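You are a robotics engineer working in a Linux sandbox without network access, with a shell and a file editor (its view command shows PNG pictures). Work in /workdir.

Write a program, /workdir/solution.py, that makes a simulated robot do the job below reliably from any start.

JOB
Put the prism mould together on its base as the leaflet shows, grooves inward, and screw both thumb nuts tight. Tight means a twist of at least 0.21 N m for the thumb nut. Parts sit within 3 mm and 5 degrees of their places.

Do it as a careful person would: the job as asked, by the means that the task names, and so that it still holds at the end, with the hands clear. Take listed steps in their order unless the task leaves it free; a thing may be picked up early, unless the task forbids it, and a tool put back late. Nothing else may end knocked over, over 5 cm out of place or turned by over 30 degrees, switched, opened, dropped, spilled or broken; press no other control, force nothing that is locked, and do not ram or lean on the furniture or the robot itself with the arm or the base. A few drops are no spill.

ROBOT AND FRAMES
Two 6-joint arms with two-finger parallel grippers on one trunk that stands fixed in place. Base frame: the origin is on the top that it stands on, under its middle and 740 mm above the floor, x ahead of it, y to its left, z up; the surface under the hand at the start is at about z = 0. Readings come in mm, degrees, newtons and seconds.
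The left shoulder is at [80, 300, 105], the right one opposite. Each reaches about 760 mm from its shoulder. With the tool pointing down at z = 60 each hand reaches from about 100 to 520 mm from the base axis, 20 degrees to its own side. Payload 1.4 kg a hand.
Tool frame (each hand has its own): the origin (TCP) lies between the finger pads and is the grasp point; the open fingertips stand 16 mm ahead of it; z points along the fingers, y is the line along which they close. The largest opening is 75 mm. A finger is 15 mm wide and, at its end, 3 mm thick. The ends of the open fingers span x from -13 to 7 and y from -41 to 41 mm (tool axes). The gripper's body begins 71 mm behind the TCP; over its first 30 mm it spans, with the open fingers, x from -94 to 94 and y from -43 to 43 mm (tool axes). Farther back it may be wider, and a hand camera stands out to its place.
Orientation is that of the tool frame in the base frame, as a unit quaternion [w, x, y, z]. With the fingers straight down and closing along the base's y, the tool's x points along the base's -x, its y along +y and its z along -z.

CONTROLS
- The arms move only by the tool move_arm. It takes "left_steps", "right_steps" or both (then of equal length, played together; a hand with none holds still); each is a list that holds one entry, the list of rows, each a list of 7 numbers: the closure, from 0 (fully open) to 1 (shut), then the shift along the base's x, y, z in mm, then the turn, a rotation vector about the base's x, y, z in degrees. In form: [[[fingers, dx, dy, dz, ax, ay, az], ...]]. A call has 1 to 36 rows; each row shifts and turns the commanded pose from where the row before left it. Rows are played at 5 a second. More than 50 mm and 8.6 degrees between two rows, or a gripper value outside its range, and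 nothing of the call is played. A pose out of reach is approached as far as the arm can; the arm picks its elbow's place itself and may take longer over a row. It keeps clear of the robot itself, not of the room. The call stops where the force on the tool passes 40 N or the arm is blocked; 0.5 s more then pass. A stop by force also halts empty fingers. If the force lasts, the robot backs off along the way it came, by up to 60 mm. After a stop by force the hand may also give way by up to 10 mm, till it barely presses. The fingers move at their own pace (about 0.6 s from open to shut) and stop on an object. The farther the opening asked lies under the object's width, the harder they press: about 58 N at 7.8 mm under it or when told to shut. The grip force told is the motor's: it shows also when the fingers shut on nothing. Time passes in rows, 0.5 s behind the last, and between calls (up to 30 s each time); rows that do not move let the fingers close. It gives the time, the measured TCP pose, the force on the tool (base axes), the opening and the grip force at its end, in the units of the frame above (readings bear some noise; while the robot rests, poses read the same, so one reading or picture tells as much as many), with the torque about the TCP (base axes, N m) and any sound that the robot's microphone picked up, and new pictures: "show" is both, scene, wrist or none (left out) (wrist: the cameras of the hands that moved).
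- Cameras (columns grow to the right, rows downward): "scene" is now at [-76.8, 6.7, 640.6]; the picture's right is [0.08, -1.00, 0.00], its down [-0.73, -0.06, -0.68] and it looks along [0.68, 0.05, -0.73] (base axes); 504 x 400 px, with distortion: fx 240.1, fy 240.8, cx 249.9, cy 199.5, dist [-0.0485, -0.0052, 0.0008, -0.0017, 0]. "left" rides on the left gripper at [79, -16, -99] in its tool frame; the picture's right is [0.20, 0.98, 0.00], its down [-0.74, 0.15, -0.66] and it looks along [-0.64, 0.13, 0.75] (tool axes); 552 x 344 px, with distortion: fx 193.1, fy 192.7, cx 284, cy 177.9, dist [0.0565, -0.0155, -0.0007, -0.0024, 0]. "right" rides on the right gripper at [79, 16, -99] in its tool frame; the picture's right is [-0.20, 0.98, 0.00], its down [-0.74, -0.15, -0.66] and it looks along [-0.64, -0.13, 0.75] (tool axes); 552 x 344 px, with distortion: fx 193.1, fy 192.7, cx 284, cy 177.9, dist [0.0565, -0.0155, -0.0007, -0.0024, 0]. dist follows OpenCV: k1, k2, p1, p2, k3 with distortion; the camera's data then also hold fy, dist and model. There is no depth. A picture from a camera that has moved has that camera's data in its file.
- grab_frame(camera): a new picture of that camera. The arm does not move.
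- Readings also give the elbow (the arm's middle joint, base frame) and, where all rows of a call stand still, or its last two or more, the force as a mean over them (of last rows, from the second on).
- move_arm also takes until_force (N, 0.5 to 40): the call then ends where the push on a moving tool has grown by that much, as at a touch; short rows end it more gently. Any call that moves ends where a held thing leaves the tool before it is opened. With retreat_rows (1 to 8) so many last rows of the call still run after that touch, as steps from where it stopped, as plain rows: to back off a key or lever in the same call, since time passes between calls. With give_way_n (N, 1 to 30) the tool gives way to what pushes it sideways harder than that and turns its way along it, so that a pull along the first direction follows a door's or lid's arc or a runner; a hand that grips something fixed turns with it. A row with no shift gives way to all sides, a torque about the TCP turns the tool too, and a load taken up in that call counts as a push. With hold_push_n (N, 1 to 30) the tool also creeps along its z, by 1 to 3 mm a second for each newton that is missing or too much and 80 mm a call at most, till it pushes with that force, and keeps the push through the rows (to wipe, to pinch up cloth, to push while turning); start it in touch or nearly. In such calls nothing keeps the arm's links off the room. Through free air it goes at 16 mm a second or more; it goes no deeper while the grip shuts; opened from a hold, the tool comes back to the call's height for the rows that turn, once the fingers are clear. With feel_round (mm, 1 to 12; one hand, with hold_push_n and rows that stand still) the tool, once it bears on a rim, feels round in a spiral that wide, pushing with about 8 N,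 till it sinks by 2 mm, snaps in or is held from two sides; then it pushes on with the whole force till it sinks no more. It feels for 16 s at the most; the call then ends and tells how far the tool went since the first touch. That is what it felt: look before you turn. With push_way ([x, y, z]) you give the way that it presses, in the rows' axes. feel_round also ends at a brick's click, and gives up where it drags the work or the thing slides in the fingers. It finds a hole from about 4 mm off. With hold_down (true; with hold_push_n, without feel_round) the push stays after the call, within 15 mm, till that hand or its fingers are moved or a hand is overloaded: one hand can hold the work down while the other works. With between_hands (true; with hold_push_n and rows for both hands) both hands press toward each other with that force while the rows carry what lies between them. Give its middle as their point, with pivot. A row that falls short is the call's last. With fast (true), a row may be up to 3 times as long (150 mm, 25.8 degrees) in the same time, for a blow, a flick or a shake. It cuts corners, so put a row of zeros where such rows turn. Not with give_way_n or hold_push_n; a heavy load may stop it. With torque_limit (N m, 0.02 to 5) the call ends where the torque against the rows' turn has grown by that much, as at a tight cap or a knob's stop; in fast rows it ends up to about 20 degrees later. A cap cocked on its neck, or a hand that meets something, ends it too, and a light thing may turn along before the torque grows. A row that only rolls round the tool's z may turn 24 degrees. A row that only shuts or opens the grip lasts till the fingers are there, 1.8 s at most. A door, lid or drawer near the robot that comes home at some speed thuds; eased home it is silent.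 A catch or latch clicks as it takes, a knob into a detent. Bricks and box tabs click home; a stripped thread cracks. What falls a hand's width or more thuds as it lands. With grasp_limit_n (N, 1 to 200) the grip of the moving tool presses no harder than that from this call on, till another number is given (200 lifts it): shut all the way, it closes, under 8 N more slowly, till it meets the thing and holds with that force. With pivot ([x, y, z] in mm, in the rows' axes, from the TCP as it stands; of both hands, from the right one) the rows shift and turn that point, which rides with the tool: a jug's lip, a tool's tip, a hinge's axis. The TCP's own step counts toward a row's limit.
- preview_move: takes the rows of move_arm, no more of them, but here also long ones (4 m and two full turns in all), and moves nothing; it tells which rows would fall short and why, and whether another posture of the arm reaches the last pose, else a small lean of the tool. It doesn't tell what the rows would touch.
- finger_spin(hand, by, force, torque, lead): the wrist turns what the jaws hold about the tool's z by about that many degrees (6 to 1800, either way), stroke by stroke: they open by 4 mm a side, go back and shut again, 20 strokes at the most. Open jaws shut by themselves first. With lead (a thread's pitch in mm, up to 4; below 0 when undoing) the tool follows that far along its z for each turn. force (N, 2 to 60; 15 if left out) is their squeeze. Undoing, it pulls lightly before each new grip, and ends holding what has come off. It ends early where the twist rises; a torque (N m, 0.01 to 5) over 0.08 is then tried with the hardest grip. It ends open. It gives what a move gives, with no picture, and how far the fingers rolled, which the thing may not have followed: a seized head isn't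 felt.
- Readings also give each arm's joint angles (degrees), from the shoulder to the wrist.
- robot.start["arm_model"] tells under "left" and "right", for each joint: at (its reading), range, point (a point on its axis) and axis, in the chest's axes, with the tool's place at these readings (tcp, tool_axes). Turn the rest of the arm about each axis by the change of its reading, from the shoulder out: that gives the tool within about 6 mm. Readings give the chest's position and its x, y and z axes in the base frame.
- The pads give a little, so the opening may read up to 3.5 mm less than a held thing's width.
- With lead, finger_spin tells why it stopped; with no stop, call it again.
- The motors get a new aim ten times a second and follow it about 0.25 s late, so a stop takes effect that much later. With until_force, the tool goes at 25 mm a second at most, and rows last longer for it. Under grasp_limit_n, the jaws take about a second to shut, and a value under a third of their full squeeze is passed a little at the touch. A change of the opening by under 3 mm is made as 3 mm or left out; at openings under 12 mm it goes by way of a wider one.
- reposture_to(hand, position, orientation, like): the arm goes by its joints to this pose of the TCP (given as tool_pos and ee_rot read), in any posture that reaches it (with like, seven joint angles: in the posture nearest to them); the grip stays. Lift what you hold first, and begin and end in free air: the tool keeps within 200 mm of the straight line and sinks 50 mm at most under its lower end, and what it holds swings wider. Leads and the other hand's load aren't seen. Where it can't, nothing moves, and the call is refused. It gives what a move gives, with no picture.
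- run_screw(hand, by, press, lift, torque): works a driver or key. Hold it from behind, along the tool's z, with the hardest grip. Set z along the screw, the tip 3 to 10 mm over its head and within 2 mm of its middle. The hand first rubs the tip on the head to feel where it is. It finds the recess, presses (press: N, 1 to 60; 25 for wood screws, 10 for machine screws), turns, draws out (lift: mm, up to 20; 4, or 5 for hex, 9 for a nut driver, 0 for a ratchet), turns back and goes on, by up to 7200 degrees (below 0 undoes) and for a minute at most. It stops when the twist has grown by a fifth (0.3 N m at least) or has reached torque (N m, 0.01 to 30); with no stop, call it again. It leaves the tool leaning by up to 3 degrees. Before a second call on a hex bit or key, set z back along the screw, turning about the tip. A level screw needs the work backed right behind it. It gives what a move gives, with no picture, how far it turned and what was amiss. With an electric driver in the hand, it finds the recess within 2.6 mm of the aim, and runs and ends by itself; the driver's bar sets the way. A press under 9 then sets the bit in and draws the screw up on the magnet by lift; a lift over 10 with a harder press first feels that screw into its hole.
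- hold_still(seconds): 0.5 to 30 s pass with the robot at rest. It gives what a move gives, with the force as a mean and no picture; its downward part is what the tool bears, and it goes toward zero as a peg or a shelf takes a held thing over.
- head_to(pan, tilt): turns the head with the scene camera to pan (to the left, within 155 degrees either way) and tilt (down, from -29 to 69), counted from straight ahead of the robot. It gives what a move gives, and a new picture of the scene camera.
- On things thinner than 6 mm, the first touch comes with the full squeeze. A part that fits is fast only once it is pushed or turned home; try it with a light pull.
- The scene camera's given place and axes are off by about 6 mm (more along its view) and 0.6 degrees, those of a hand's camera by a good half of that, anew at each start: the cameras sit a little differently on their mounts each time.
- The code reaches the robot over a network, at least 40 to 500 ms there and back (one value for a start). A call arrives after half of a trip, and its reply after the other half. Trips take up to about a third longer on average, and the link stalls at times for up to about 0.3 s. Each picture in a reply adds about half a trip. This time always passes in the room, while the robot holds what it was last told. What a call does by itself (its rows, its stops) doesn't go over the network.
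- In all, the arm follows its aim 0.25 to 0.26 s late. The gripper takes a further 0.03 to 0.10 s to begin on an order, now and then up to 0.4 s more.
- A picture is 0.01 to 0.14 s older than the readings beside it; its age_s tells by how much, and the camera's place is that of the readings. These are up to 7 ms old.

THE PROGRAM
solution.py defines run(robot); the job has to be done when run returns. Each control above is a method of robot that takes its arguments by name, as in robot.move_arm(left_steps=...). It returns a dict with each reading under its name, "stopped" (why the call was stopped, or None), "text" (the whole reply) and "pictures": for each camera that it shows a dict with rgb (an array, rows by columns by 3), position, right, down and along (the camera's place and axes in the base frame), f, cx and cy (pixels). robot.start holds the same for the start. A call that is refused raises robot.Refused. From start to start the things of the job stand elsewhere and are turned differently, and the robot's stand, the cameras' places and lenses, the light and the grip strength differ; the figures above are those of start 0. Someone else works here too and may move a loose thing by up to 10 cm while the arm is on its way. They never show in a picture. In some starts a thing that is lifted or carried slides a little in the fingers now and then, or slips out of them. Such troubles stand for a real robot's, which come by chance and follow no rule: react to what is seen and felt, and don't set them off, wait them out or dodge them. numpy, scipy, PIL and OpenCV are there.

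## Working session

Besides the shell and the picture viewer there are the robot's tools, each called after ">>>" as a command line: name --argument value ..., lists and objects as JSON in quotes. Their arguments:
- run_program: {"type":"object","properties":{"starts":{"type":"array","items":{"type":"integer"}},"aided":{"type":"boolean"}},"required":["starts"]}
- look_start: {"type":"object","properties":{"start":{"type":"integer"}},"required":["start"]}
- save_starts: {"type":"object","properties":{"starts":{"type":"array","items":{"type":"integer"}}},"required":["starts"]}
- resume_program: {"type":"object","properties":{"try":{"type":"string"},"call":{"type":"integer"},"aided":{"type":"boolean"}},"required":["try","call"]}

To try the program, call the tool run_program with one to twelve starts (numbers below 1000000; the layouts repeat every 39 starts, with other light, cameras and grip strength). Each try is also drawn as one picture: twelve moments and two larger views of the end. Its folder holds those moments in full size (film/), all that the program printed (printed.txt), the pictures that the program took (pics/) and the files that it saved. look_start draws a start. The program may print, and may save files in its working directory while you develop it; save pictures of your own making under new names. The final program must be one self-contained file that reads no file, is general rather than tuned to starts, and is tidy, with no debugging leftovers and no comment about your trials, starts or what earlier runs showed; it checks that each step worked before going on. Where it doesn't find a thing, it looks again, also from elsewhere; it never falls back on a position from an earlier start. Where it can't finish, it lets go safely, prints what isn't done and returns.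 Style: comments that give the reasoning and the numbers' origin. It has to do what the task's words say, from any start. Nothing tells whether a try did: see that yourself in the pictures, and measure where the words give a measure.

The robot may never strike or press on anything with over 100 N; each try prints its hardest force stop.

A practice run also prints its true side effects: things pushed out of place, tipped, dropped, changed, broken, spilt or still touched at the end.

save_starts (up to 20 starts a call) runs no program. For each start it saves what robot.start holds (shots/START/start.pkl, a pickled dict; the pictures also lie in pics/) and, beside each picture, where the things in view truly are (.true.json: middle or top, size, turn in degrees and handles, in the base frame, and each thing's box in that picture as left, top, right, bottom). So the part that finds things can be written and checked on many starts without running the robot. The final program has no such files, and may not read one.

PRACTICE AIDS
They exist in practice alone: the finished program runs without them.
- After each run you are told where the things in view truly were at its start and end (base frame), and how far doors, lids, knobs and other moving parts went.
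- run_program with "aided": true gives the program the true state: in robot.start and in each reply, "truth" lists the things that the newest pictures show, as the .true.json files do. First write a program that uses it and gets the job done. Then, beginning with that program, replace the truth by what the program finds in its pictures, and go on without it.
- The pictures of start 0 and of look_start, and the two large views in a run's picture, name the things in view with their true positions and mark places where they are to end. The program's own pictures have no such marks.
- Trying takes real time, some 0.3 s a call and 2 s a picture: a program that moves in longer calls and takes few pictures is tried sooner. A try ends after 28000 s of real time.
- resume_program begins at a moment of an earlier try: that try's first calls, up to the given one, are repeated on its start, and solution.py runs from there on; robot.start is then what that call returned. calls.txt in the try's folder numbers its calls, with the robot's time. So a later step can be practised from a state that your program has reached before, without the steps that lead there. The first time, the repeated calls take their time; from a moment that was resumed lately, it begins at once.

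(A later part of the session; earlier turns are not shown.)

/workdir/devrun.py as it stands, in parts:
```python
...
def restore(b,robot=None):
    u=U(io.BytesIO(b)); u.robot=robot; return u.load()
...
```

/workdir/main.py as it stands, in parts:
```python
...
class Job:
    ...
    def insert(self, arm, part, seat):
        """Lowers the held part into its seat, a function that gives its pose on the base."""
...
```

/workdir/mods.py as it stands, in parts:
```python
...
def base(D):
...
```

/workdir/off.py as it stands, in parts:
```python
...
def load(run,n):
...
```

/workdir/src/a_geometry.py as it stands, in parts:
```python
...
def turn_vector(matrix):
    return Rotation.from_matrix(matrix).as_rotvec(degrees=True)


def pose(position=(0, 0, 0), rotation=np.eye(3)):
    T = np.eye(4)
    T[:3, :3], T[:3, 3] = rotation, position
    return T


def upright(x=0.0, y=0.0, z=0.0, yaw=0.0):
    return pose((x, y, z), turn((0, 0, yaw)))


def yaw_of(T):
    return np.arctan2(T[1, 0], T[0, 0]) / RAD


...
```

```bash
cd /workdir; ls runs | tail -8; for s in 15 22 35; do echo == $s; grep -n "twist\|TIGHT\|STOP\|Trouble\|Not done" runs/019_start$s/dev.txt | cut -c1-170 | head -60; done
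```

```text
017_start35
017_start37
017_start8
018_start22
019_start15
019_start19
019_start22
019_start35
== 15
605:    twist 0.07999999999999999 [ 0.13  0.53 -0.26  0.83  0.79  1.27] -96.87897975678726
606:    twist 0.06 [ 0.17  0.59 -0.33  0.88  0.79  1.52] -98.13682734866622
607:    twist 0.04999999999999999 [ 0.07  0.41 -0.12  0.78  0.65  0.69] -100.60187995438129
608:    twist 0.04999999999999999 [ 0.12  0.47 -0.21  0.78  0.66  1.22] -101.56079189330885
613:STOP left stopped in row 24 (left hand): the held thing left the tool; the commanded pose is now the measured one [-0.01, 0.0, -0.04] [22.8, 15.4, 0.0, 92.5, 69.3, 87
614:Trouble: stopped in row 24 (left hand): the held thing left the tool; the commanded pose is now the measured one
623:STOP left stopped in row 24 (left hand): the held thing left the tool; the commanded pose is now the measured one [-0.01, 0.01, 0.01] [11.0, 11.0, 0.0, 97.9, 70.4, 92
624:Trouble: stopped in row 24 (left hand): the held thing left the tool; the commanded pose is now the measured one
633:STOP left stopped in row 24 (left hand): the held thing left the tool; the commanded pose is now the measured one [-0.01, -0.01, -0.03] [11.0, 11.1, 0.0, 97.7, 70.6, 
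634:Trouble: stopped in row 24 (left hand): the held thing left the tool; the commanded pose is now the measured one
643:STOP left stopped in row 25 (left hand): the held thing left the tool; the commanded pose is now the measured one [-0.03, -0.01, -0.05] [11.0, 11.5, 0.0, 97.4, 70.6, 
644:Trouble: stopped in row 25 (left hand): the held thing left the tool; the commanded pose is now the measured one
653:STOP left stopped in row 25 (left hand): the held thing left the tool; the commanded pose is now the measured one [-0.01, -0.02, -0.01] [11.2, 11.5, 0.0, 97.2, 70.6, 
654:Trouble: stopped in row 25 (left hand): the held thing left the tool; the commanded pose is now the measured one
663:STOP left stopped in row 26 (left hand): the held thing left the tool; the commanded pose is now the measured one [0.02, -0.03, -0.04] [11.1, 11.4, 0.0, 97.3, 70.1, 9
664:Trouble: stopped in row 26 (left hand): the held thing left the tool; the commanded pose is now the measured one
665:Not done: tighten both nuts
== 22
138:Trouble: the plate does not go in
566:STOP left stopped in row 21 (left hand): the torque grew by the amount asked; the commanded pose is now the measured one [0.15, 0.09, 0.07] [32.7, -5.4, 0.0, 115.6, 7
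567:    twist 0.1 [ 0.02  0.57 -0.68  0.04  0.08  1.41] -91.9174565925194
568:    twist 0.26 [ 0.06  0.79 -0.86 -0.02  0.12  2.77] -91.92851314781137
569:    twist 0.41 [ 0.09  0.92 -0.94 -0.08  0.13  3.69] -92.43703358283503
570:TIGHT left 200.22744901478467
576:STOP right stopped in row 15 (right hand): the torque grew by the amount asked; the commanded pose is now the measured one [-0.02, 0.07, -0.03] [45.6, 15.2, 0.0, 92.7
577:    twist 0.21000000000000002 [ 0.21 -0.28  0.64 -0.39 -0.24 -1.65] 78.75594697283236
578:    twist 0.34 [ 0.23 -0.03  0.32 -0.33 -0.23 -3.07] 78.64678975114579
579:TIGHT right 188.47634315316827
585:STOP left stopped in row 32 (left hand): the held thing left the tool; the commanded pose is now the measured one [-0.01, 0.02, 0.01] [15.7, 2.0, 0.0, 107.6, 69.6, 95
586:Trouble: stopped in row 32 (left hand): the held thing left the tool; the commanded pose is now the measured one
595:STOP left stopped in row 32 (left hand): the held thing left the tool; the commanded pose is now the measured one [-0.02, 0.02, 0.01] [15.5, 2.3, 0.0, 107.6, 69.6, 94
596:Trouble: stopped in row 32 (left hand): the held thing left the tool; the commanded pose is now the measured one
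605:STOP left stopped in row 33 (left hand): the held thing left the tool; the commanded pose is now the measured one [0.0, -0.03, 0.02] [15.7, 2.2, 0.0, 107.6, 69.4, 94.
606:Trouble: stopped in row 33 (left hand): the held thing left the tool; the commanded pose is now the measured one
615:STOP left stopped in row 33 (left hand): the held thing left the tool; the commanded pose is now the measured one [0.01, 0.01, -0.05] [15.5, 2.3, 0.0, 107.5, 69.3, 94
616:Trouble: stopped in row 33 (left hand): the held thing left the tool; the commanded pose is now the measured one
625:STOP left stopped in row 34 (left hand): the held thing left the tool; the commanded pose is now the measured one [0.01, -0.02, -0.02] [16.1, 2.4, 0.0, 107.1, 69.2, 9
626:Trouble: stopped in row 34 (left hand): the held thing left the tool; the commanded pose is now the measured one
635:STOP left stopped in row 3 (left hand): the torque grew by the amount asked; the commanded pose is now the measured one [-0.05, 0.06, -0.06] [13.2, -8.8, 0.0, 118.7, 
636:    twist 0.11000000000000001 [-0.08 -0.14  0.35  0.15 -0.34  1.28] 108.32677293456548
637:    twist 0.32 [-0.08 -0.43  0.53  0.28 -0.33  2.62] 108.23174580053428
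638:    twist 0.4 [-0.04 -0.67  0.74  0.25 -0.29  3.55] 107.6970788147141
639:TIGHT left -0.1314037300082873
645:STOP right stopped in row 24 (right hand): the held thing left the tool; the commanded pose is now the measured one [0.01, -0.01, 0.0] [61.0, 18.0, 0.0, 88.7, 71.7, 8
646:Trouble: stopped in row 24 (right hand): the held thing left the tool; the commanded pose is now the measured one
647:Not done: tighten both nuts
== 35
479:    twist 0.13 [ 0.8   1.15 -1.18  1.61  0.86  3.15] -97.26777562941736
480:    twist 0.10999999999999999 [ 0.83  1.14 -1.18  1.61  0.87  3.04] -98.93685065996114
481:    twist 0.13 [ 0.88  0.99 -1.02  1.52  0.89  2.72] -100.85342728559279
482:    twist 0.12 [ 0.87  1.16 -1.17  1.59  0.88  3.23] -101.84365074389889
483:    twist 0.10999999999999999 [ 0.86  1.2  -1.22  1.62  0.84  3.39] -103.23594951644691
484:    twist 0.18 [ 0.92  1.04 -1.06  1.51  0.91  2.99] -105.26186501238065
485:    twist 0.16999999999999998 [ 0.91  1.11 -1.14  1.56  0.87  3.17] -106.64462929367144
486:    twist 0.2 [ 0.92  1.18 -1.21  1.6   0.84  3.45] -107.92118360672728
487:    twist 0.26 [ 0.95  0.96 -0.99  1.44  0.88  2.95] -110.07461134930772
492:STOP left stopped in row 6 (left hand): the torque grew by the amount asked; the commanded pose is now the measured one [0.12, 0.16, 0.01] [22.7, 11.2, 0.0, 97.9, 71.
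493:    twist 0.07999999999999999 [ 0.03 -0.31 -0.08  0.36 -0.15  1.48] 24.06230198878608
494:    twist 0.27 [-0.06 -0.37 -0.01  0.31 -0.13  2.74] 24.145017382147973
495:    twist 0.33999999999999997 [-0.22 -0.46  0.11  0.28 -0.17  3.89] 24.116384962740216
496:TIGHT left 297.70168130433694
501:    twist 0.6799999999999999 [ 0.2   1.39 -0.94  0.53 -0.01 -4.37] 94.42093595935805
502:TIGHT right 200.62587017394682
508:STOP left stopped in row 34 (left hand): the held thing left the tool; the commanded pose is now the measured one [-0.02, 0.04, -0.04] [20.4, 9.8, 0.0, 99.3, 68.7, 91
509:Trouble: stopped in row 34 (left hand): the held thing left the tool; the commanded pose is now the measured one
518:STOP left stopped in row 34 (left hand): the held thing left the tool; the commanded pose is now the measured one [0.04, 0.02, 0.04] [20.6, 9.3, 0.0, 99.9, 68.7, 92.3
519:Trouble: stopped in row 34 (left hand): the held thing left the tool; the commanded pose is now the measured one
528:STOP left stopped in row 3 (left hand): the torque grew by the amount asked; the commanded pose is now the measured one [-0.03, -0.17, 0.01] [18.4, -1.5, 0.0, 112.0, 
529:    twist 0.04999999999999999 [ 0.08 -0.05  0.47  0.09  0.02  1.38] 108.1467937045109
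530:    twist 0.29 [ 0.06 -0.28  0.68  0.09 -0.04  2.86] 108.21529045583172
531:    twist 0.54 [ 0.12 -0.48  0.88  0.15 -0.01  4.33] 108.28422996307692
532:TIGHT left -0.8352303238023921
538:STOP right stopped in row 30 (right hand): the held thing left the tool; the commanded pose is now the measured one [0.01, 0.0, -0.01] [51.6, 21.0, 0.0, 84.4, 71.5, 8
539:Trouble: stopped in row 30 (right hand): the held thing left the tool; the commanded pose is now the measured one
548:STOP left stopped in row 35 (left hand): the held thing left the tool; the commanded pose is now the measured one [0.03, 0.05, -0.03] [21.0, 9.3, 0.0, 99.7, 67.9, 92.
549:Trouble: stopped in row 35 (left hand): the held thing left the tool; the commanded pose is now the measured one
558:STOP left stopped in row 3 (left hand): the torque grew by the amount asked; the commanded pose is now the measured one [-0.06, -0.11, -0.03] [18.5, -1.6, 0.0, 112.1,
559:    twist 0.009999999999999995 [ 0.01 -0.05  0.34  0.16 -0.04  1.33] 108.0809864631425
560:    twist 0.18 [ 0.13 -0.29  0.56  0.16 -0.03  2.84] 108.19050577861613
561:    twist 0.49999999999999994 [ 0.15 -0.49  0.76  0.18 -0.01  4.2 ] 108.13751502619824
562:TIGHT left -0.6924376703459387
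568:STOP right stopped in row 30 (right hand): the held thing left the tool; the commanded pose is now the measured one [0.03, -0.01, -0.03] [51.1, 21.7, 0.0, 83.3, 72.6,
569:Trouble: stopped in row 30 (right hand): the held thing left the tool; the commanded pose is now the measured one
578:STOP left stopped in row 3 (left hand): the torque grew by the amount asked; the commanded pose is now the measured one [-0.1, -0.04, 0.0] [18.4, -1.5, 0.0, 111.9, 70
579:    twist 0.12 [ 0.14 -0.14  0.36  0.32 -0.03  1.68] 108.21180801237752
580:    twist 0.33 [ 0.28 -0.38  0.59  0.33 -0.02  3.15] 108.28051734225566
581:    twist 0.49000000000000005 [ 0.22 -0.59  0.8   0.3  -0.01  4.29] 107.97860991038432
582:TIGHT left -0.4164707823378535
588:STOP right stopped in row 29 (right hand): the held thing left the tool; the commanded pose is now the measured one [0.02, 0.0, -0.06] [50.8, 21.2, 0.0, 83.7, 71.9, 8
589:Trouble: stopped in row 29 (right hand): the held thing left the tool; the commanded pose is now the measured one
590:Not done: tighten both nuts
```

```bash
cd /workdir; sed -n 1,90p runs/019_start22/dev.txt | cut -c1-200
```

```text
CALL 0 t 0 step 0
found base [272.11  92.46  -0.  ] -6.8
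found hopper [ 356.73 -228.21    3.98] 0.3
      face 43.6 48.7
found plate [ 195.23 -228.16    3.98] -90.0
      face 34.4 41.7
found plate [195.5  384.08   3.94] -90.8
found wall [245.18 380.32   4.02] 90.1
found wall [345.64 380.77   4.02] 90.4
found wall [396.39 388.86   4.  ] 90.1
found wall [295.59 387.82   4.  ] 90.6
found nut [ 241.   -264.25    3.98] 0.0
found nut [ 241.22 -329.      3.99] 0.1
found collar [ 240.68 -193.55    4.  ] -0.0
found collar [ 240.55 -128.4     4.  ] -0.0
    [0 c7 t18 l] [ 0.3 -6.3 -2.6 -1.4 -1.6  3. ] | b381:0.84 F104:0.86
    [1 c10 t31 r] [ 1.   9.9 -6.8 -0.4 -2.6 -0.8] | b374:0.85 F103:0.85
STEP ('plate', 1)
choose left plate 0 1.0213716739390835 0.15009292499321833
choose right plate 12 1093.1875139101126 1094.0292834345496
    [2 c13 t45 l] [-0.   1.5  0.8 -0.1 -0.4  0.4] | p128:0.90 w178:0.72 w219:0.77 w177:0.69 F104:0.80
      face 77.9 50.9
    [3 c16 t50 l] [ 0.   0.1 -0.6 -0.1 -0.1 -0.1] | p144:0.86 w157:0.73 w115:0.85 w211:0.68
    [4 c18 t54 l] [ 0.2  0.7 -0.5 -0.2 -0.1 -0.1] | p187:0.80 w153:0.66 w98:0.87 w185:0.75
  grasp miss [ 1.06 -0.03  0.76  0.29 -0.26 -0.15]
  closed 11.8 53.0
    [5 c22 t61 l] [ 0.2  0.1  0.3  0.  -0.1  0.1] | P104:0.83 w176:0.72 w110:0.87 w206:0.64
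  held [ 0.45  0.06 -0.8  -0.03  0.27  0.01] [-0.6, 0.3, -7.2]
    [6 c24 t69 l] [ 0.6  0.6  0.2  0.2 -0.2  0. ] | b247:0.87 P99:0.87
    [7 c26 t73 l] [-0.1  0.4  0.2 -0.  -0.1  0. ] | b236:0.86 P99:0.83
  align [-0.73  1.79  2.44  0.54  0.85 -0.2 ] short [ 0.04 -1.29  0.15 -0.06 -0.07  0.24]
     inch [ 0.91 -0.83  2.43 -0.18  0.48 -0.39] step [ 0.   -0.73  0.   -0.45 -0.31  0.18] short [-0.03 -0.62 -0.01  0.09  0.18  0.35]
     inch [ 1.62 -2.16  4.81 -0.46 -0.08  0.1 ] step [ 0.   -0.66  0.    0.    0.21  0.34] short [-0.06 -0.07 -0.01  0.05  0.23 -0.21]
     inch [-0.64  0.54  3.39  0.18  0.27  0.02] step [0.   0.   0.16 0.   0.37 0.  ] short [-0.02 -0.03 -0.25 -0.15 -0.06  0.07]
     inch [ 0.99 -0.18  3.77 -0.06 -0.27  0.04] step [ 0.   -0.53  0.   -0.4   0.    0.  ] short [ 0.   -0.26 -0.09  0.01 -0.01 -0.02]
  touch [-1.76  0.19 -3.48  0.51  1.56 -0.02]
    [8 c33 t86 l] [ 0.2  0.   0.2 -0.  -0.1  0. ] | b240:0.86 P98:0.85
  entered [ -8.81 -10.31] [ 0.44 -0.2   0.44 -0.2  -0.43  0.18] [2.0, -1.5, -4.1]
  down [1.89 0.11] [ 0.32 -0.39  1.   -0.33 -0.5  -0.02] [-0.1, -0.3, -1.1]
    [9 c38 t94 l] [-0.1  0.2 -0.3  0.1  0.2 -0. ] | b248:0.85 p116:0.85
  placed [-0.04  0.09  0.    0.   -0.05 -0.11] 0.8506462993121329
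   truth [('base', 264.0, 89.0, 0.0, -7.0), ('plate', 274.0, 174.0, 10.0, -7.0)]
CALL 38 t 93.9 step 1
STEP ('plate', -1)
choose left plate 11 0.18599439512368904 316.9095093044198
choose right plate 12 0.4846980940534753 0.53832818953331
    [10 c41 t108 r] [ 2.  -1.3 -0.2  0.3  0.  -0.2] | p134:0.91 n64:0.85 c45:0.86 c39:0.89 F103:0.86
      face 81.1 57.7
    [11 c44 t113 r] [-0.2 -1.1 -0.6  0.2  0.1 -0.1] | p137:0.90 n71:0.83 c43:0.89
    [12 c46 t116 r] [ 0.3 -0.7 -0.3  0.1  0.1 -0.1] | p137:0.87 n75:0.88 c39:0.90
  grasp miss [ 0.12  0.88 -0.03 -0.31  0.01  0.4 ]
  closed 11.8 53.4
    [13 c51 t125 r] [-0.1  0.4 -0.4  0.2 -0.   0. ] | P90:0.85 n74:0.89 c52:0.89
  held [ 0.07 -0.1   0.09 -0.23  0.12 -0.13] [0.3, 0.3, -6.2]
      jolt plate [-0.73 -0.05  0.51 -0.01 -0.74 -0.1 ] 49.4 55.3
    [14 c53 t134 r] [-0.1 -0.6 -0.4  0.2 -0.4  0.1] | b169:0.86 p183:0.84 P96:0.88 c63:0.90
    [15 c55 t138 r] [ 1.6 -0.5 -0.3 -0.  -0.2 -0.2] | b180:0.85 p131:0.82 P96:0.88 c66:0.90
  align [ 2.14  0.48  1.84 -0.83 -0.09  0.06] short [-0.31 -1.37  0.77 -0.21 -0.21  0.  ]
     inch [ 3.14  1.74  3.03 -0.51 -0.16 -0.02] step [ 0.   -0.64  0.26  0.   -0.38  0.  ] short [ 0.09 -0.64  0.55 -0.01 -0.22 -0.  ]
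     inch [ 0.01 -0.93  0.71 -0.84  0.61 -0.05] step [ 0.   -0.62  0.55  0.   -0.35  0.  ] short [ 0.1  -0.61 -0.19 -0.02  0.    0.08]
     inch [ 1.11  0.97  4.2  -0.19  0.03 -0.08] step [ 0.   -0.72  0.   -0.2  -0.17  0.  ] short [-0.07 -0.1   0.01  0.05 -0.17 -0.1 ]
     inch [ 1.04  1.18  4.15 -0.17  0.04 -0.14] step [ 0.    0.    0.    0.    0.   -0.12] short [-0.01 -0.01  0.    0.01  0.01 -0.19]
     inch [ 1.05  0.88  4.26 -0.17  0.03  0.08] step [ 0.    0.    0.    0.    0.   -0.22] short [ 0.01  0.01  0.01 -0.01 -0.01  0.01]
  touch [-0.23  0.61  1.13 -0.63  0.37  0.17]
    [16 c63 t152 r] [-0.7 -0.7  0.4 -0.   0.1  0.1] | b183:0.85 p125:0.80 P100:0.88 c66:0.90
  entered [-3.57 -7.26] [-4.19 -0.18  4.58  0.81  1.02  0.16] [3.2, 3.1, -3.0]
    [17 c66 t157 r] [ 0.1  0.4 -0.1  0.2  0.  -0.1] | b174:0.86 p147:0.83 P98:0.86 c64:0.90
  align [-2.69 -0.53  6.31  0.22  0.8  -0.07] short [ 0.25 -0.06 -0.66  0.16  0.86  0.13]
     inch [ 0.62  3.18  5.48  1.03  0.18 -0.18] step [ 0.    0.    0.   -0.74  0.49  0.  ] short [ 0.06 -0.02 -0.03  0.32  0.54 -0.07]
     inch [-0.68  0.91  4.12  0.65  0.43 -0.02] step [ 0.    0.    0.31  0.    0.46 -0.18] short [ 0.03  0.   -0.05 -0.09  0.39  0.01]
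     inch [-0.42  1.56  4.8   0.68  0.28 -0.03] step [ 0.    0.   -0.15  0.    0.33  0.  ] short [-0.09  0.01  0.02 -0.06  0.25 -0.09]
     inch [-0.56  1.68  4.68  0.57  0.08  0.12] step [0.  0.  0.  0.  0.4 0. ] short [-0.15  0.04 -0.03  0.04  0.19 -0.01]
     inch [ 0.84  0.94  4.5   0.37 -0.3  -0.03] step [0.   0.   0.   0.   0.47 0.14] short [ 0.04  0.07 -0.04  0.07  0.05  0.01]
    [18 c72 t168 r] [ 0.5 -0.7 -0.3 -0.1 -0.1 -0. ] | b174:0.84 p141:0.82 P97:0.88 c65:0.90
  align [ 1.52 -0.17  4.35  0.2  -0.39 -0.03] short [ 0.04  0.07 -0.04  0.07  0.05  0.01]
     inch [ 1.24 -0.13  4.4   0.16 -0.4   0.01] step [ 0.    0.    0.    0.   -0.35  0.  ] short [-0.06  0.01 -0.   -0.02 -0.38 -0.02]
     inch [ 0.84 -0.07  4.64  0.22 -0.27 -0.01] step [ 0.    0.    0.    0.   -0.28  0.  ] short [ 0.03  0.01  0.01 -0.06 -0.14  0.01]
     inch [ 0.64 -0.9   4.02  0.13 -0.12 -0.05] step [ 0.    0.   -0.15  0.   -0.19  0.  ] short [ 0.09 -0.03 -0.28 -0.01 -0.14  0.04]
     inch [ 0.54  0.29  4.19  0.45 -0.07 -0.04] step [ 0.    0.    0.   -0.27 -0.3   0.  ] short [-0.01  0.03 -0.03 -0.06 -0.06  0.01]
  touch [-0.34  0.4   2.96  0.23  0.04  0.11]
    [19 c79 t180 r] [-0.  -0.   0.1  0.   0.   0. ] | b186:0.86 p120:0.82 P99:0.88 c66:0.90
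  entered [-4.09 -5.32] [-1.01 -0.3   5.3   0.46  0.32  0.06] [2.7, 0.7, -0.1]
    [20 c82 t185 r] [-0.1 -0.1  0.4  0.1  0.  -0. ] | b173:0.85 p139:0.81 P99:0.87 c64:0.90
  align [-1.48 -1.61  6.46 -0.18  0.59 -0.1 ] short [ 0.28 -0.2  -0.3  -0.12  0.4   0.19]
     inch [ 1.71  1.89  5.81  0.64 -0.09  0.06] step [ 0.    0.    0.   -0.8   0.   -0.12] short [ 0.02  0.04 -0.06  0.29  0.03  0.04]
     inch [-2.16 -1.63  2.82 -0.04  0.58  0.1 ] step [0.   0.   0.25 0.   0.   0.  ] short [-0.06  0.   -0.59 -0.11  0.04 -0.01]
     inch [-0.49  0.32  3.91  0.38 -0.06  0.15] step [ 0.   -0.49  0.   -0.68  0.16  0.  ] short [-0.11 -0.22 -0.01 -0.2  -0.03 -0.07]
     inch [-0.13  0.05  3.82  0.32 -0.1   0.01] step [ 0.    0.   -0.19  0.    0.19  0.15] short [ 0.06  0.   -0.2  -0.01  0.12  0.05]
     inch [ 2.85  2.64  6.43  0.89 -0.55 -0.06] step [ 0.    0.   -0.22  0.    0.    0.  ] short [0.1  0.02 0.44 0.05 0.04 0.03]
     inch [ 1.03  1.35  5.13  0.65 -0.2  -0.02] step [ 0.    0.    0.51  0.   -0.1   0.  ] short [-0.03 -0.02  0.16 -0.04 -0.    0.01]
```

```bash
cd /workdir; sed -n 90,175p runs/019_start22/dev.txt | grep -v inch | cut -c1-200; cat dv.py | head -60; python -c "
import cv2,numpy as np
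ims=[cv2.imread('runs/019_start22/looks/%03d.jpg'%k) for k in (15,19)]
cv2.imwrite('v/a.png',np.vstack(ims))"
```

```text
    [21 c89 t198 r] [ 0.2 -0.1 -0.3  0.  -0.  -0. ] | b175:0.86 p150:0.83 P98:0.88 c65:0.90
  align [ 1.36  1.27  5.    0.65 -0.24 -0.04] short [-0.03 -0.02  0.16 -0.04 -0.    0.01]
  touch [ 0.95  0.34  4.88  0.6  -0.07 -0.09]
    [22 c97 t213 r] [ 0.2 -0.6 -0.3 -0.2  0.  -0. ] | b185:0.85 p128:0.81 P95:0.88 c66:0.90
  entered [-3.99 -3.8 ] [-0.17  0.17  6.1   0.72 -0.15 -0.04] [2.5, 0.7, -0.5]
    [23 c100 t217 r] [-0.8  0.5  0.7  0.2  0.1  0.1] | b173:0.85 p154:0.82 P93:0.83 c64:0.90
  align [-0.19  0.13  9.1   0.36  0.3  -0.16] short [ 0.23  0.17 -0.11 -0.04  0.32  0.11]
      jolt base [-2.17  1.1  -0.    0.    0.    0.28] 154.1 166.8
    [24 c108 t231 r] [ 0.7 -0.5 -0.3 -0.1 -0.1  0.1] | b176:0.86 p132:0.82 P93:0.88 c66:0.90
  align [ 2.21 -0.09  3.78 -0.41 -0.16 -0.31] short [ 0.06 -0.28  0.07 -0.14  0.01 -0.01]
  touch [-1.15 -0.85 -3.26 -0.88  1.59  0.16]
    [25 c116 t245 r] [-0.3 -0.3 -0.1 -0.   0.   0.1] | b184:0.86 p126:0.82 P88:0.88 c66:0.90
  entered [-3.52 -4.35] [-2.05 -0.04  6.07  0.48  0.2  -0.07] [4.1, 2.1, -0.4]
    [26 c119 t249 r] [ 0.7  0.2 -0.3  0.  -0.1 -0.2] | b174:0.86 p146:0.83 P93:0.87 c63:0.90
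  align [-1.01 -0.87  7.58 -0.17  0.04 -0.08] short [ 0.01  0.11 -0.24  0.04 -0.01  0.02]
    [27 c123 t257 r] [-0.4 -0.   0.1  0.   0.1  0.1] | b174:0.85 p144:0.82 P93:0.87 c65:0.90
  align [ 0.38  0.84  4.92 -0.03 -0.03 -0.09] short [-0.04  0.02  0.    0.02 -0.05 -0.1 ]
  touch [-0.52 -0.75 -3.41 -1.09  1.   -0.13]
    [28 c133 t275 r] [ 0.1 -0.5  0.1 -0.1 -0.1  0.1] | b186:0.85 p128:0.81 P90:0.88 c66:0.90
  entered [-3.9  -4.25] [-1.24  0.35  5.93  0.41  0.06  0.12] [4.4, 3.1, -1.9]
Trouble: the plate does not go in
      jolt plate [ 2.66 -0.1   3.04 -0.3   3.65  0.32] 47.3 53.3
    [29 c137 t287 r] [-0.3  1.  -0.1  0.1 -0.2  0.1] | h668:0.89 P106:0.81 n68:0.87 c52:0.89
  down [-0.25 -2.75] [-1.27 -1.82 -1.5  -0.76  0.07  0.22] [-0.4, 1.2, 1.0]
found base [271.18  90.69   0.  ] -6.8
found hopper [ 356.4  -229.48    3.99] 0.3
      face 44.3 48.6
found plate [ 193.26 -230.79    4.  ] -89.6
found wall [346.4  378.7    4.02] 90.3
found wall [246.09 378.17   4.02] 90.1
found wall [397.03 387.04   3.99] 89.9
found wall [296.5  386.38   3.99] 90.2
found nut [ 241.61 -265.45    3.98] 0.0
found nut [ 241.7  -330.09    3.99] 0.1
found collar [ 241.17 -129.49    4.  ] -0.0
found collar [ 241.35 -194.69    4.  ] -0.0
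    [30 c147 t313 l] [-0.2  0.2  0.   0.2  0.1  0. ] | b346:0.85 p221:0.85 F104:0.86
    [31 c150 t325 r] [-0.   0.6 -0.1 -0.2  0.1 -0.1] | b361:0.86 p242:0.89 F103:0.85
STEP ('plate', -1)
choose left plate 11 0.17769165920380572 316.8285721240158
choose right plate 12 0.4776625507542052 0.5393518957740543
    [32 c152 t334 r] [ 0.1  0.1 -0.2  0.  -0.  -0. ] | p138:0.91 n67:0.83 c38:0.89 c40:0.89 F103:0.87
      face 83.0 55.1
    [33 c155 t339 r] [ 0.1 -0.2 -0.1  0.   0.  -0. ] | p136:0.90 n71:0.85 c43:0.88
    [34 c157 t342 r] [ 0.  -0.2 -0.1  0.   0.  -0.1] | p170:0.86 n75:0.89 c40:0.90
  grasp miss [-0.18 -0.18 -1.53 -0.37  0.22 -0.03]
  closed 11.8 53.1
      jolt plate [ 1.93 -0.3   3.89 -0.55  3.15  0.34] 44.6 55.5
    [35 c161 t349 r] [-0.2  0.3 -0.5  0.2  0.2  0. ] | P109:0.82 n71:0.89 c52:0.89
  held [ 2.33 -0.34  5.25 -0.51  3.58  0.35] [-1.9, -0.8, -6.6]
      jolt plate [-2.37 -0.38  7.89 -0.69  3.45  0.08] 56.6 63.6
    [36 c163 t358 r] [-0.1  0.2  0.2 -0.1 -0.1 -0.1] | b205:0.85 p195:0.86 P138:0.78 c62:0.90
    [37 c165 t362 r] [ 0.7 -0.9 -0.2 -0.2 -0.1 -0.1] | b179:0.86 p159:0.82 P127:0.78 c62:0.90
  align [ 0.52 -0.99 -2.75 -0.88  1.05 -0.07] short [ 0.07 -1.64 -0.03  0.55  0.32  0.17]
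import numpy as np, cv2, pickle, json
np.set_printoptions(precision=2,suppress=True,linewidth=220)
def draw(view,k=2,last=None):
    wanted,m,trust=last or view.last
    im=view.rgb.copy(); 
    im=cv2.resize(im,None,fx=k,fy=k,interpolation=cv2.INTER_CUBIC)
    cs,_=cv2.findContours(cv2.resize(view.blocked,None,fx=k,fy=k,interpolation=cv2.INTER_NEAREST),cv2.RETR_LIST,1); cv2.drawContours(im,cs,-1,(255,0,255),1)
    for p,w in zip(m.pixel,trust): cv2.circle(im,tuple(int(a) for a in ((p+.5)*k-.5)*16),16 if k<5 else 24,(0,255,0) if w>.5 else (255,0,0),-1,cv2.LINE_AA,4)
    return im
def sheet(name,ims,cols=2):
    ims=list(ims)
    while len(ims)%cols: ims.append(np.zeros_like(ims[0]))
    cv2.imwrite(name,np.vstack([np.hstack(ims[i:i+cols]) for i in range(0,len(ims),cols)])[...,::-1])
def truth_things(tr):
    """kind, x, y, z (underside), yaw in my frames"""
    out=[]
    for t in tr:
        n=t['name']; x,y,z=t['centre']; a=t.get('yaw',0); z=t.get('foot_top_z',[0])[0]
        k={'prism mould base':'base','mould wall':'wall','grooved end plate':'plate','filling hopper':'hopper','spacer collar':'collar','thumb nut':'nut'}.get(n)
        if not k: continue
        if k in('base','hopper'): a=(a+180)%180-90
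        if k=='plate': a=(a+90)%180-90-90
        out.append((k,x,y,z,a))
    return out
def lastfit(view,wanted):
    m=view.marks(wanted,view.belief.x)
    if not len(m): return wanted,m,np.zeros(0)
    o,s=view.edges(m,2); merit=s**2/(s**2+25)*(s/(s.max(1,keepdims=True)+1e-6))**.7
    sc=(merit*np.exp(-.5*(o/.6)**2)).max(1)
    return wanted,m,sc/(sc+.1)
```

View /workdir/v/a.png

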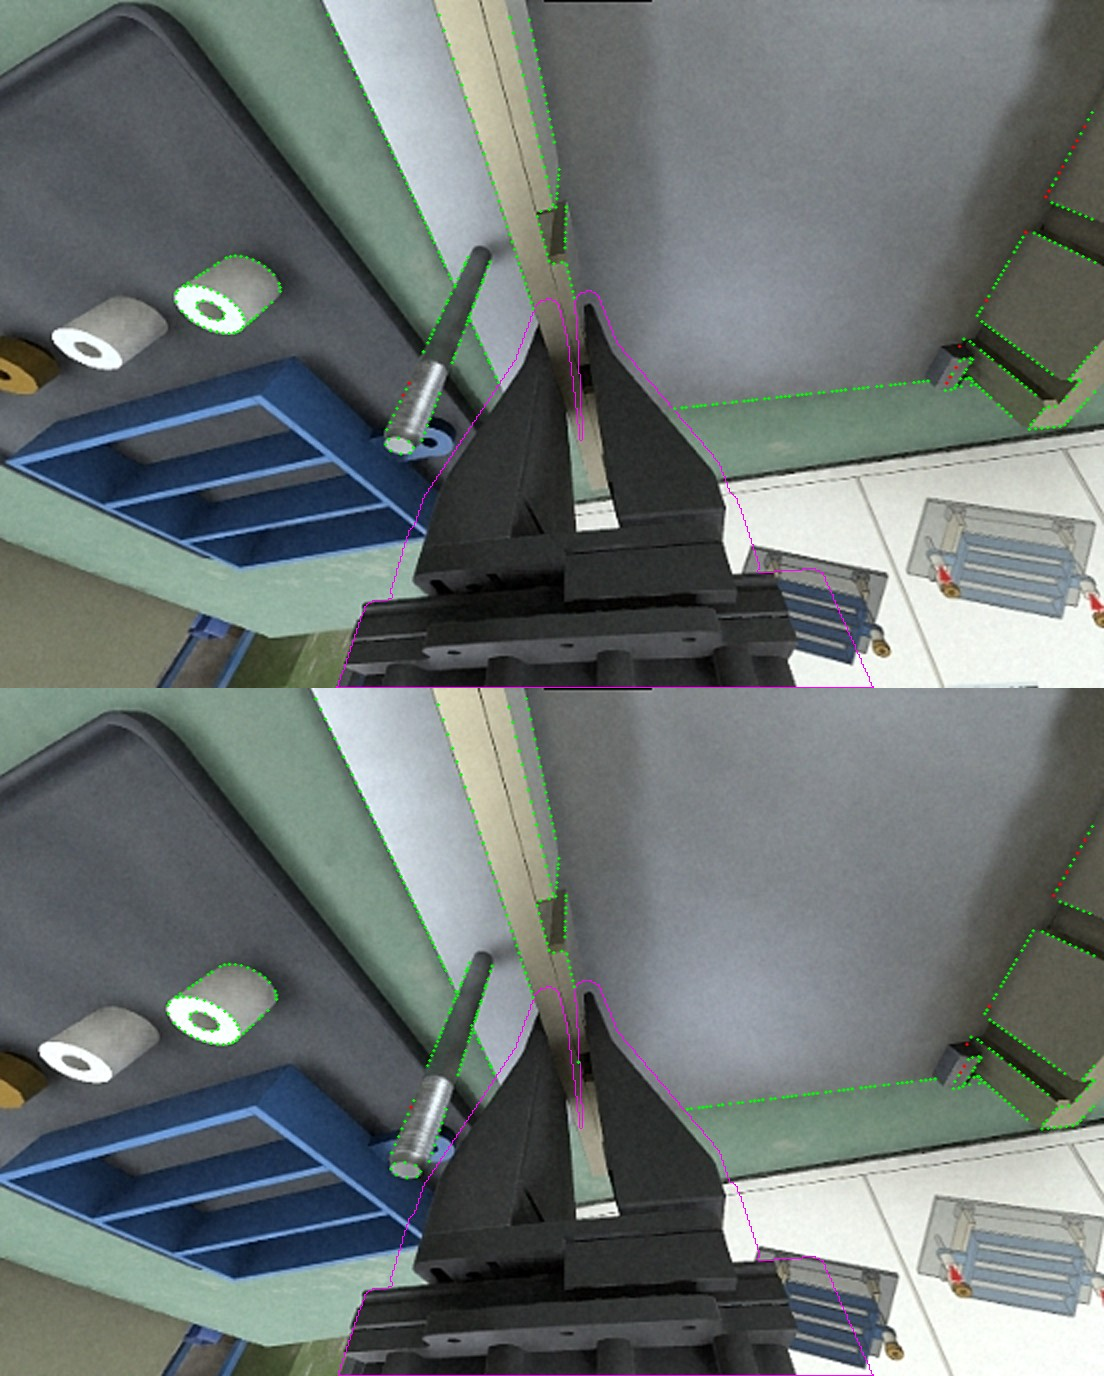

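```bash
cd /workdir; cat > t23.py <<'E'
import sys,pickle,numpy as np
sys.path.insert(0,'/workdir')
import devrun; from main import *; from dv import *
run=sys.argv[1]
for k in range(int(sys.argv[2]),int(sys.argv[3])):
    d=pickle.load(open(f'runs/{run}/looks/%03d.pkl'%k,'rb')); job=devrun.restore(d['job'])
    held=[a.held for a in job.arms if a.held]
    if not held: continue
    p=held[0].pose
    tr=[t for t in d['truth'] if np.hypot(*(np.array(t['centre'][:2])-p[:2,3]))<45 and 'base' not in t['name']]
    b=[t for t in d['truth'] if 'base' in t['name']]
    print(k,'est',p[:3,3].round(1),turn_vector(p[:3,:3]@upright(yaw=-yaw_of(p))[:3,:3]).round(1),round(yaw_of(p),1),'base',job.base.pose[:2,3].round(1),round(yaw_of(job.base.pose),1),[(t['centre'],t.get('yaw')) for t in b],[{a:t[a] for a in t if a not in('name','box','size','handles')} for t in tr])
E
python t23.py 019_start22 13 44 | cut -c1-330
```

```text
Traceback (most recent call last):
  File "/workdir/t23.py", line 12, in <module>
    print(k,'est',p[:3,3].round(1),turn_vector(p[:3,:3]@upright(yaw=-yaw_of(p))[:3,:3]).round(1),round(yaw_of(p),1),'base',job.base.pose[:2,3].round(1),round(yaw_of(job.base.pose),1),[(t['centre'],t.get('yaw')) for t in b],[{a:t[a] for a in t if a not in('name','box','size','handles')} for t in tr])
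    ~~~~~^^^^^^^^^^^^^^^^^^^^^^^^^^^^^^^^^^^^^^^^^^^^^^^^^^^^^^^^^^^^^^^^^^^^^^^^^^^^^^^^^^^^^^^^^^^^^^^^^^^^^^^^^^^^^^^^^^^^^^^^^^^^^^^^^^^^^^^^^^^^^^^^^^^^^^^^^^^^^^^^^^^^^^^^^^^^^^^^^^^^^^^^^^^^^^^^^^^^^^^^^^^^^^^^^^^^^^^^^^^^^^^^^^^^^^^^^^^^^^^^^^^^^^^^^^^^^^^^^^^^^^^^^^^^^^^^^^^^^^^^^^^^^^^^^^^
  File "/workdir/devrun.py", line 7, in log
    s=' '.join(map(str,a)); LOG[0].write(s+'\n'); LOG[0].flush()
                            ^^^^^^^^^^^^
AttributeError: 'NoneType' object has no attribute 'write'
```

```bash
cd /workdir; sed -i 's/^import devrun; from main import \*; from dv import \*/import devrun; from main import *; from dv import *; from builtins import print/' t23.py; python t23.py 019_start22 13 44 | cut -c1-330
```

```text
13 est [ 193.6 -230.    29.7] [-0.2  0.1 -0. ] -89.9 base [271.2  89.8] -6.9 [([264.0, 89.0, 51.0], -97.0)] [{'centre': [187.0, -231.0, 50.0], 'yaw': 0.0, 'tilt': 0, 'foot_top_z': [29.0, 70.0]}]
14 est [277.6  10.5  53.6] [0.  0.1 0. ] 172.9 base [271.3  89.8] -6.9 [([264.0, 89.0, 51.0], -97.0)] [{'centre': [271.0, 9.0, 73.0], 'yaw': -97.0, 'tilt': 0, 'foot_top_z': [53.0, 94.0]}]
15 est [260.4   6.1  21.8] [-0.8  0.4  0. ] 173.3 base [271.   90.2] -7.0 [([264.0, 89.0, 51.0], -97.0)] [{'centre': [255.0, 5.0, 42.0], 'yaw': -97.0, 'tilt': 2, 'foot_top_z': [20.0, 64.0]}]
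16 est [256.9   5.1  14.1] [ 0.8  0.9 -0. ] 172.8 base [270.8  90.2] -7.0 [([264.0, 89.0, 51.0], -97.0)] [{'centre': [249.0, 4.0, 35.0], 'yaw': -97.0, 'tilt': 3, 'foot_top_z': [10.0, 60.0]}]
17 est [257.6   3.3  26.4] [0.1 0.9 0. ] 172.9 base [271.  90.] -7.1 [([264.0, 89.0, 51.0], -97.0)] [{'centre': [250.0, 3.0, 47.0], 'yaw': -97.0, 'tilt': 3, 'foot_top_z': [22.0, 71.0]}]
18 est [261.2   5.6  24.5] [ 0.4 -0.3  0. ] 172.9 base [271.  90.] -7.1 [([264.0, 89.0, 51.0], -97.0)] [{'centre': [254.0, 4.0, 45.0], 'yaw': -97.0, 'tilt': 2, 'foot_top_z': [22.0, 67.0]}]
19 est [259.3   4.2  15.2] [ 0.4  0.2 -0. ] 172.8 base [271.  90.] -7.1 [([264.0, 89.0, 51.0], -97.0)] [{'centre': [251.0, 4.0, 36.0], 'yaw': -97.0, 'tilt': 2, 'foot_top_z': [12.0, 60.0]}]
20 est [259.    3.   26.1] [-0.2  0.5  0. ] 172.8 base [271.   89.9] -7.2 [([264.0, 89.0, 51.0], -97.0)] [{'centre': [251.0, 3.0, 47.0], 'yaw': -97.0, 'tilt': 3, 'foot_top_z': [23.0, 71.0]}]
21 est [261.4   5.9  25.2] [ 0.7 -0.2  0. ] 172.8 base [271.   89.9] -7.1 [([264.0, 89.0, 51.0], -97.0)] [{'centre': [254.0, 5.0, 45.0], 'yaw': -97.0, 'tilt': 2, 'foot_top_z': [22.0, 68.0]}]
22 est [259.9   5.6  16.3] [ 0.9 -0.2  0. ] 172.8 base [271.   89.9] -7.1 [([264.0, 89.0, 51.0], -97.0)] [{'centre': [252.0, 4.0, 36.0], 'yaw': -97.0, 'tilt': 2, 'foot_top_z': [13.0, 60.0]}]
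23 est [261.1   3.4  28.6] [ 0.2  0.2 -0. ] 172.6 base [270.9  89.9] -7.2 [([264.0, 89.0, 51.0], -97.0)] [{'centre': [252.0, 4.0, 49.0], 'yaw': -98.0, 'tilt': 2, 'foot_top_z': [26.0, 73.0]}]
24 est [260.7   5.4  23.9] [-0.4  0.  -0. ] 172.8 base [271.1  89.7] -7.2 [([264.0, 89.0, 51.0], -97.0)] [{'centre': [254.0, 4.0, 44.0], 'yaw': -98.0, 'tilt': 2, 'foot_top_z': [21.0, 67.0]}]
25 est [257.9   4.8  16.2] [ 0.5  0.4 -0. ] 172.9 base [269.7  90.3] -6.8 [([264.0, 89.0, 51.0], -97.0)] [{'centre': [250.0, 4.0, 36.0], 'yaw': -97.0, 'tilt': 2, 'foot_top_z': [13.0, 60.0]}]
26 est [257.7   3.8  27.8] [-0.2  0.2  0. ] 173.3 base [270.  90.] -6.9 [([264.0, 89.0, 51.0], -97.0)] [{'centre': [251.0, 3.0, 48.0], 'yaw': -97.0, 'tilt': 2, 'foot_top_z': [25.0, 71.0]}]
27 est [260.5   5.5  24.9] [-0.  -0.1 -0. ] 173.0 base [269.8  90.1] -6.8 [([264.0, 89.0, 51.0], -97.0)] [{'centre': [253.0, 5.0, 45.0], 'yaw': -97.0, 'tilt': 2, 'foot_top_z': [22.0, 68.0]}]
28 est [258.1   5.6  15.8] [ 0.5  0.1 -0. ] 173.2 base [269.9  90.1] -6.9 [([264.0, 89.0, 51.0], -97.0)] [{'centre': [251.0, 4.0, 36.0], 'yaw': -97.0, 'tilt': 2, 'foot_top_z': [13.0, 60.0]}]
29 est [ 198.  -231.5   29. ] [-1.2 -0.6  0. ] -89.8 base [270.   90.1] -6.9 [([264.0, 89.0, 51.0], -97.0)] [{'centre': [190.0, -232.0, 49.0], 'yaw': 0.0, 'tilt': 3, 'foot_top_z': [24.0, 74.0]}]
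35 est [ 191.7 -233.9   29.3] [ 0.  -0.4  0. ] -89.4 base [272.1  89.1] -6.8 [([264.0, 89.0, 51.0], -97.0)] [{'centre': [183.0, -234.0, 49.0], 'yaw': 1.0, 'tilt': 0, 'foot_top_z': [29.0, 69.0]}]
36 est [277.2  16.5  55.7] [ 0.7 -0.1 -0. ] 173.0 base [272.1  89.2] -6.8 [([264.0, 89.0, 51.0], -97.0)] [{'centre': [270.0, 16.0, 80.0], 'yaw': -97.0, 'tilt': 3, 'foot_top_z': [55.0, 105.0]}]
37 est [260.7   4.7  17.3] [-0.6  0.9  0. ] 173.1 base [271.5  89.2] -7.0 [([264.0, 89.0, 51.0], -97.0)] [{'centre': [251.0, 5.0, 49.0], 'yaw': -96.0, 'tilt': 6, 'foot_top_z': [19.0, 78.0]}]
38 est [260.6   4.9  25.4] [ 0.5  0.7 -0. ] 173.2 base [271.3  89.4] -7.0 [([264.0, 89.0, 51.0], -97.0)] [{'centre': [249.0, 6.0, 57.0], 'yaw': -96.0, 'tilt': 6, 'foot_top_z': [27.0, 86.0]}]
39 est [263.3   2.9   9.2] [-0.1 -0.1 -0. ] 172.7 base [271.3  89.4] -7.0 [([264.0, 89.0, 51.0], -97.0)] [{'centre': [251.0, 5.0, 41.0], 'yaw': -96.0, 'tilt': 7, 'foot_top_z': [10.0, 72.0]}]
```

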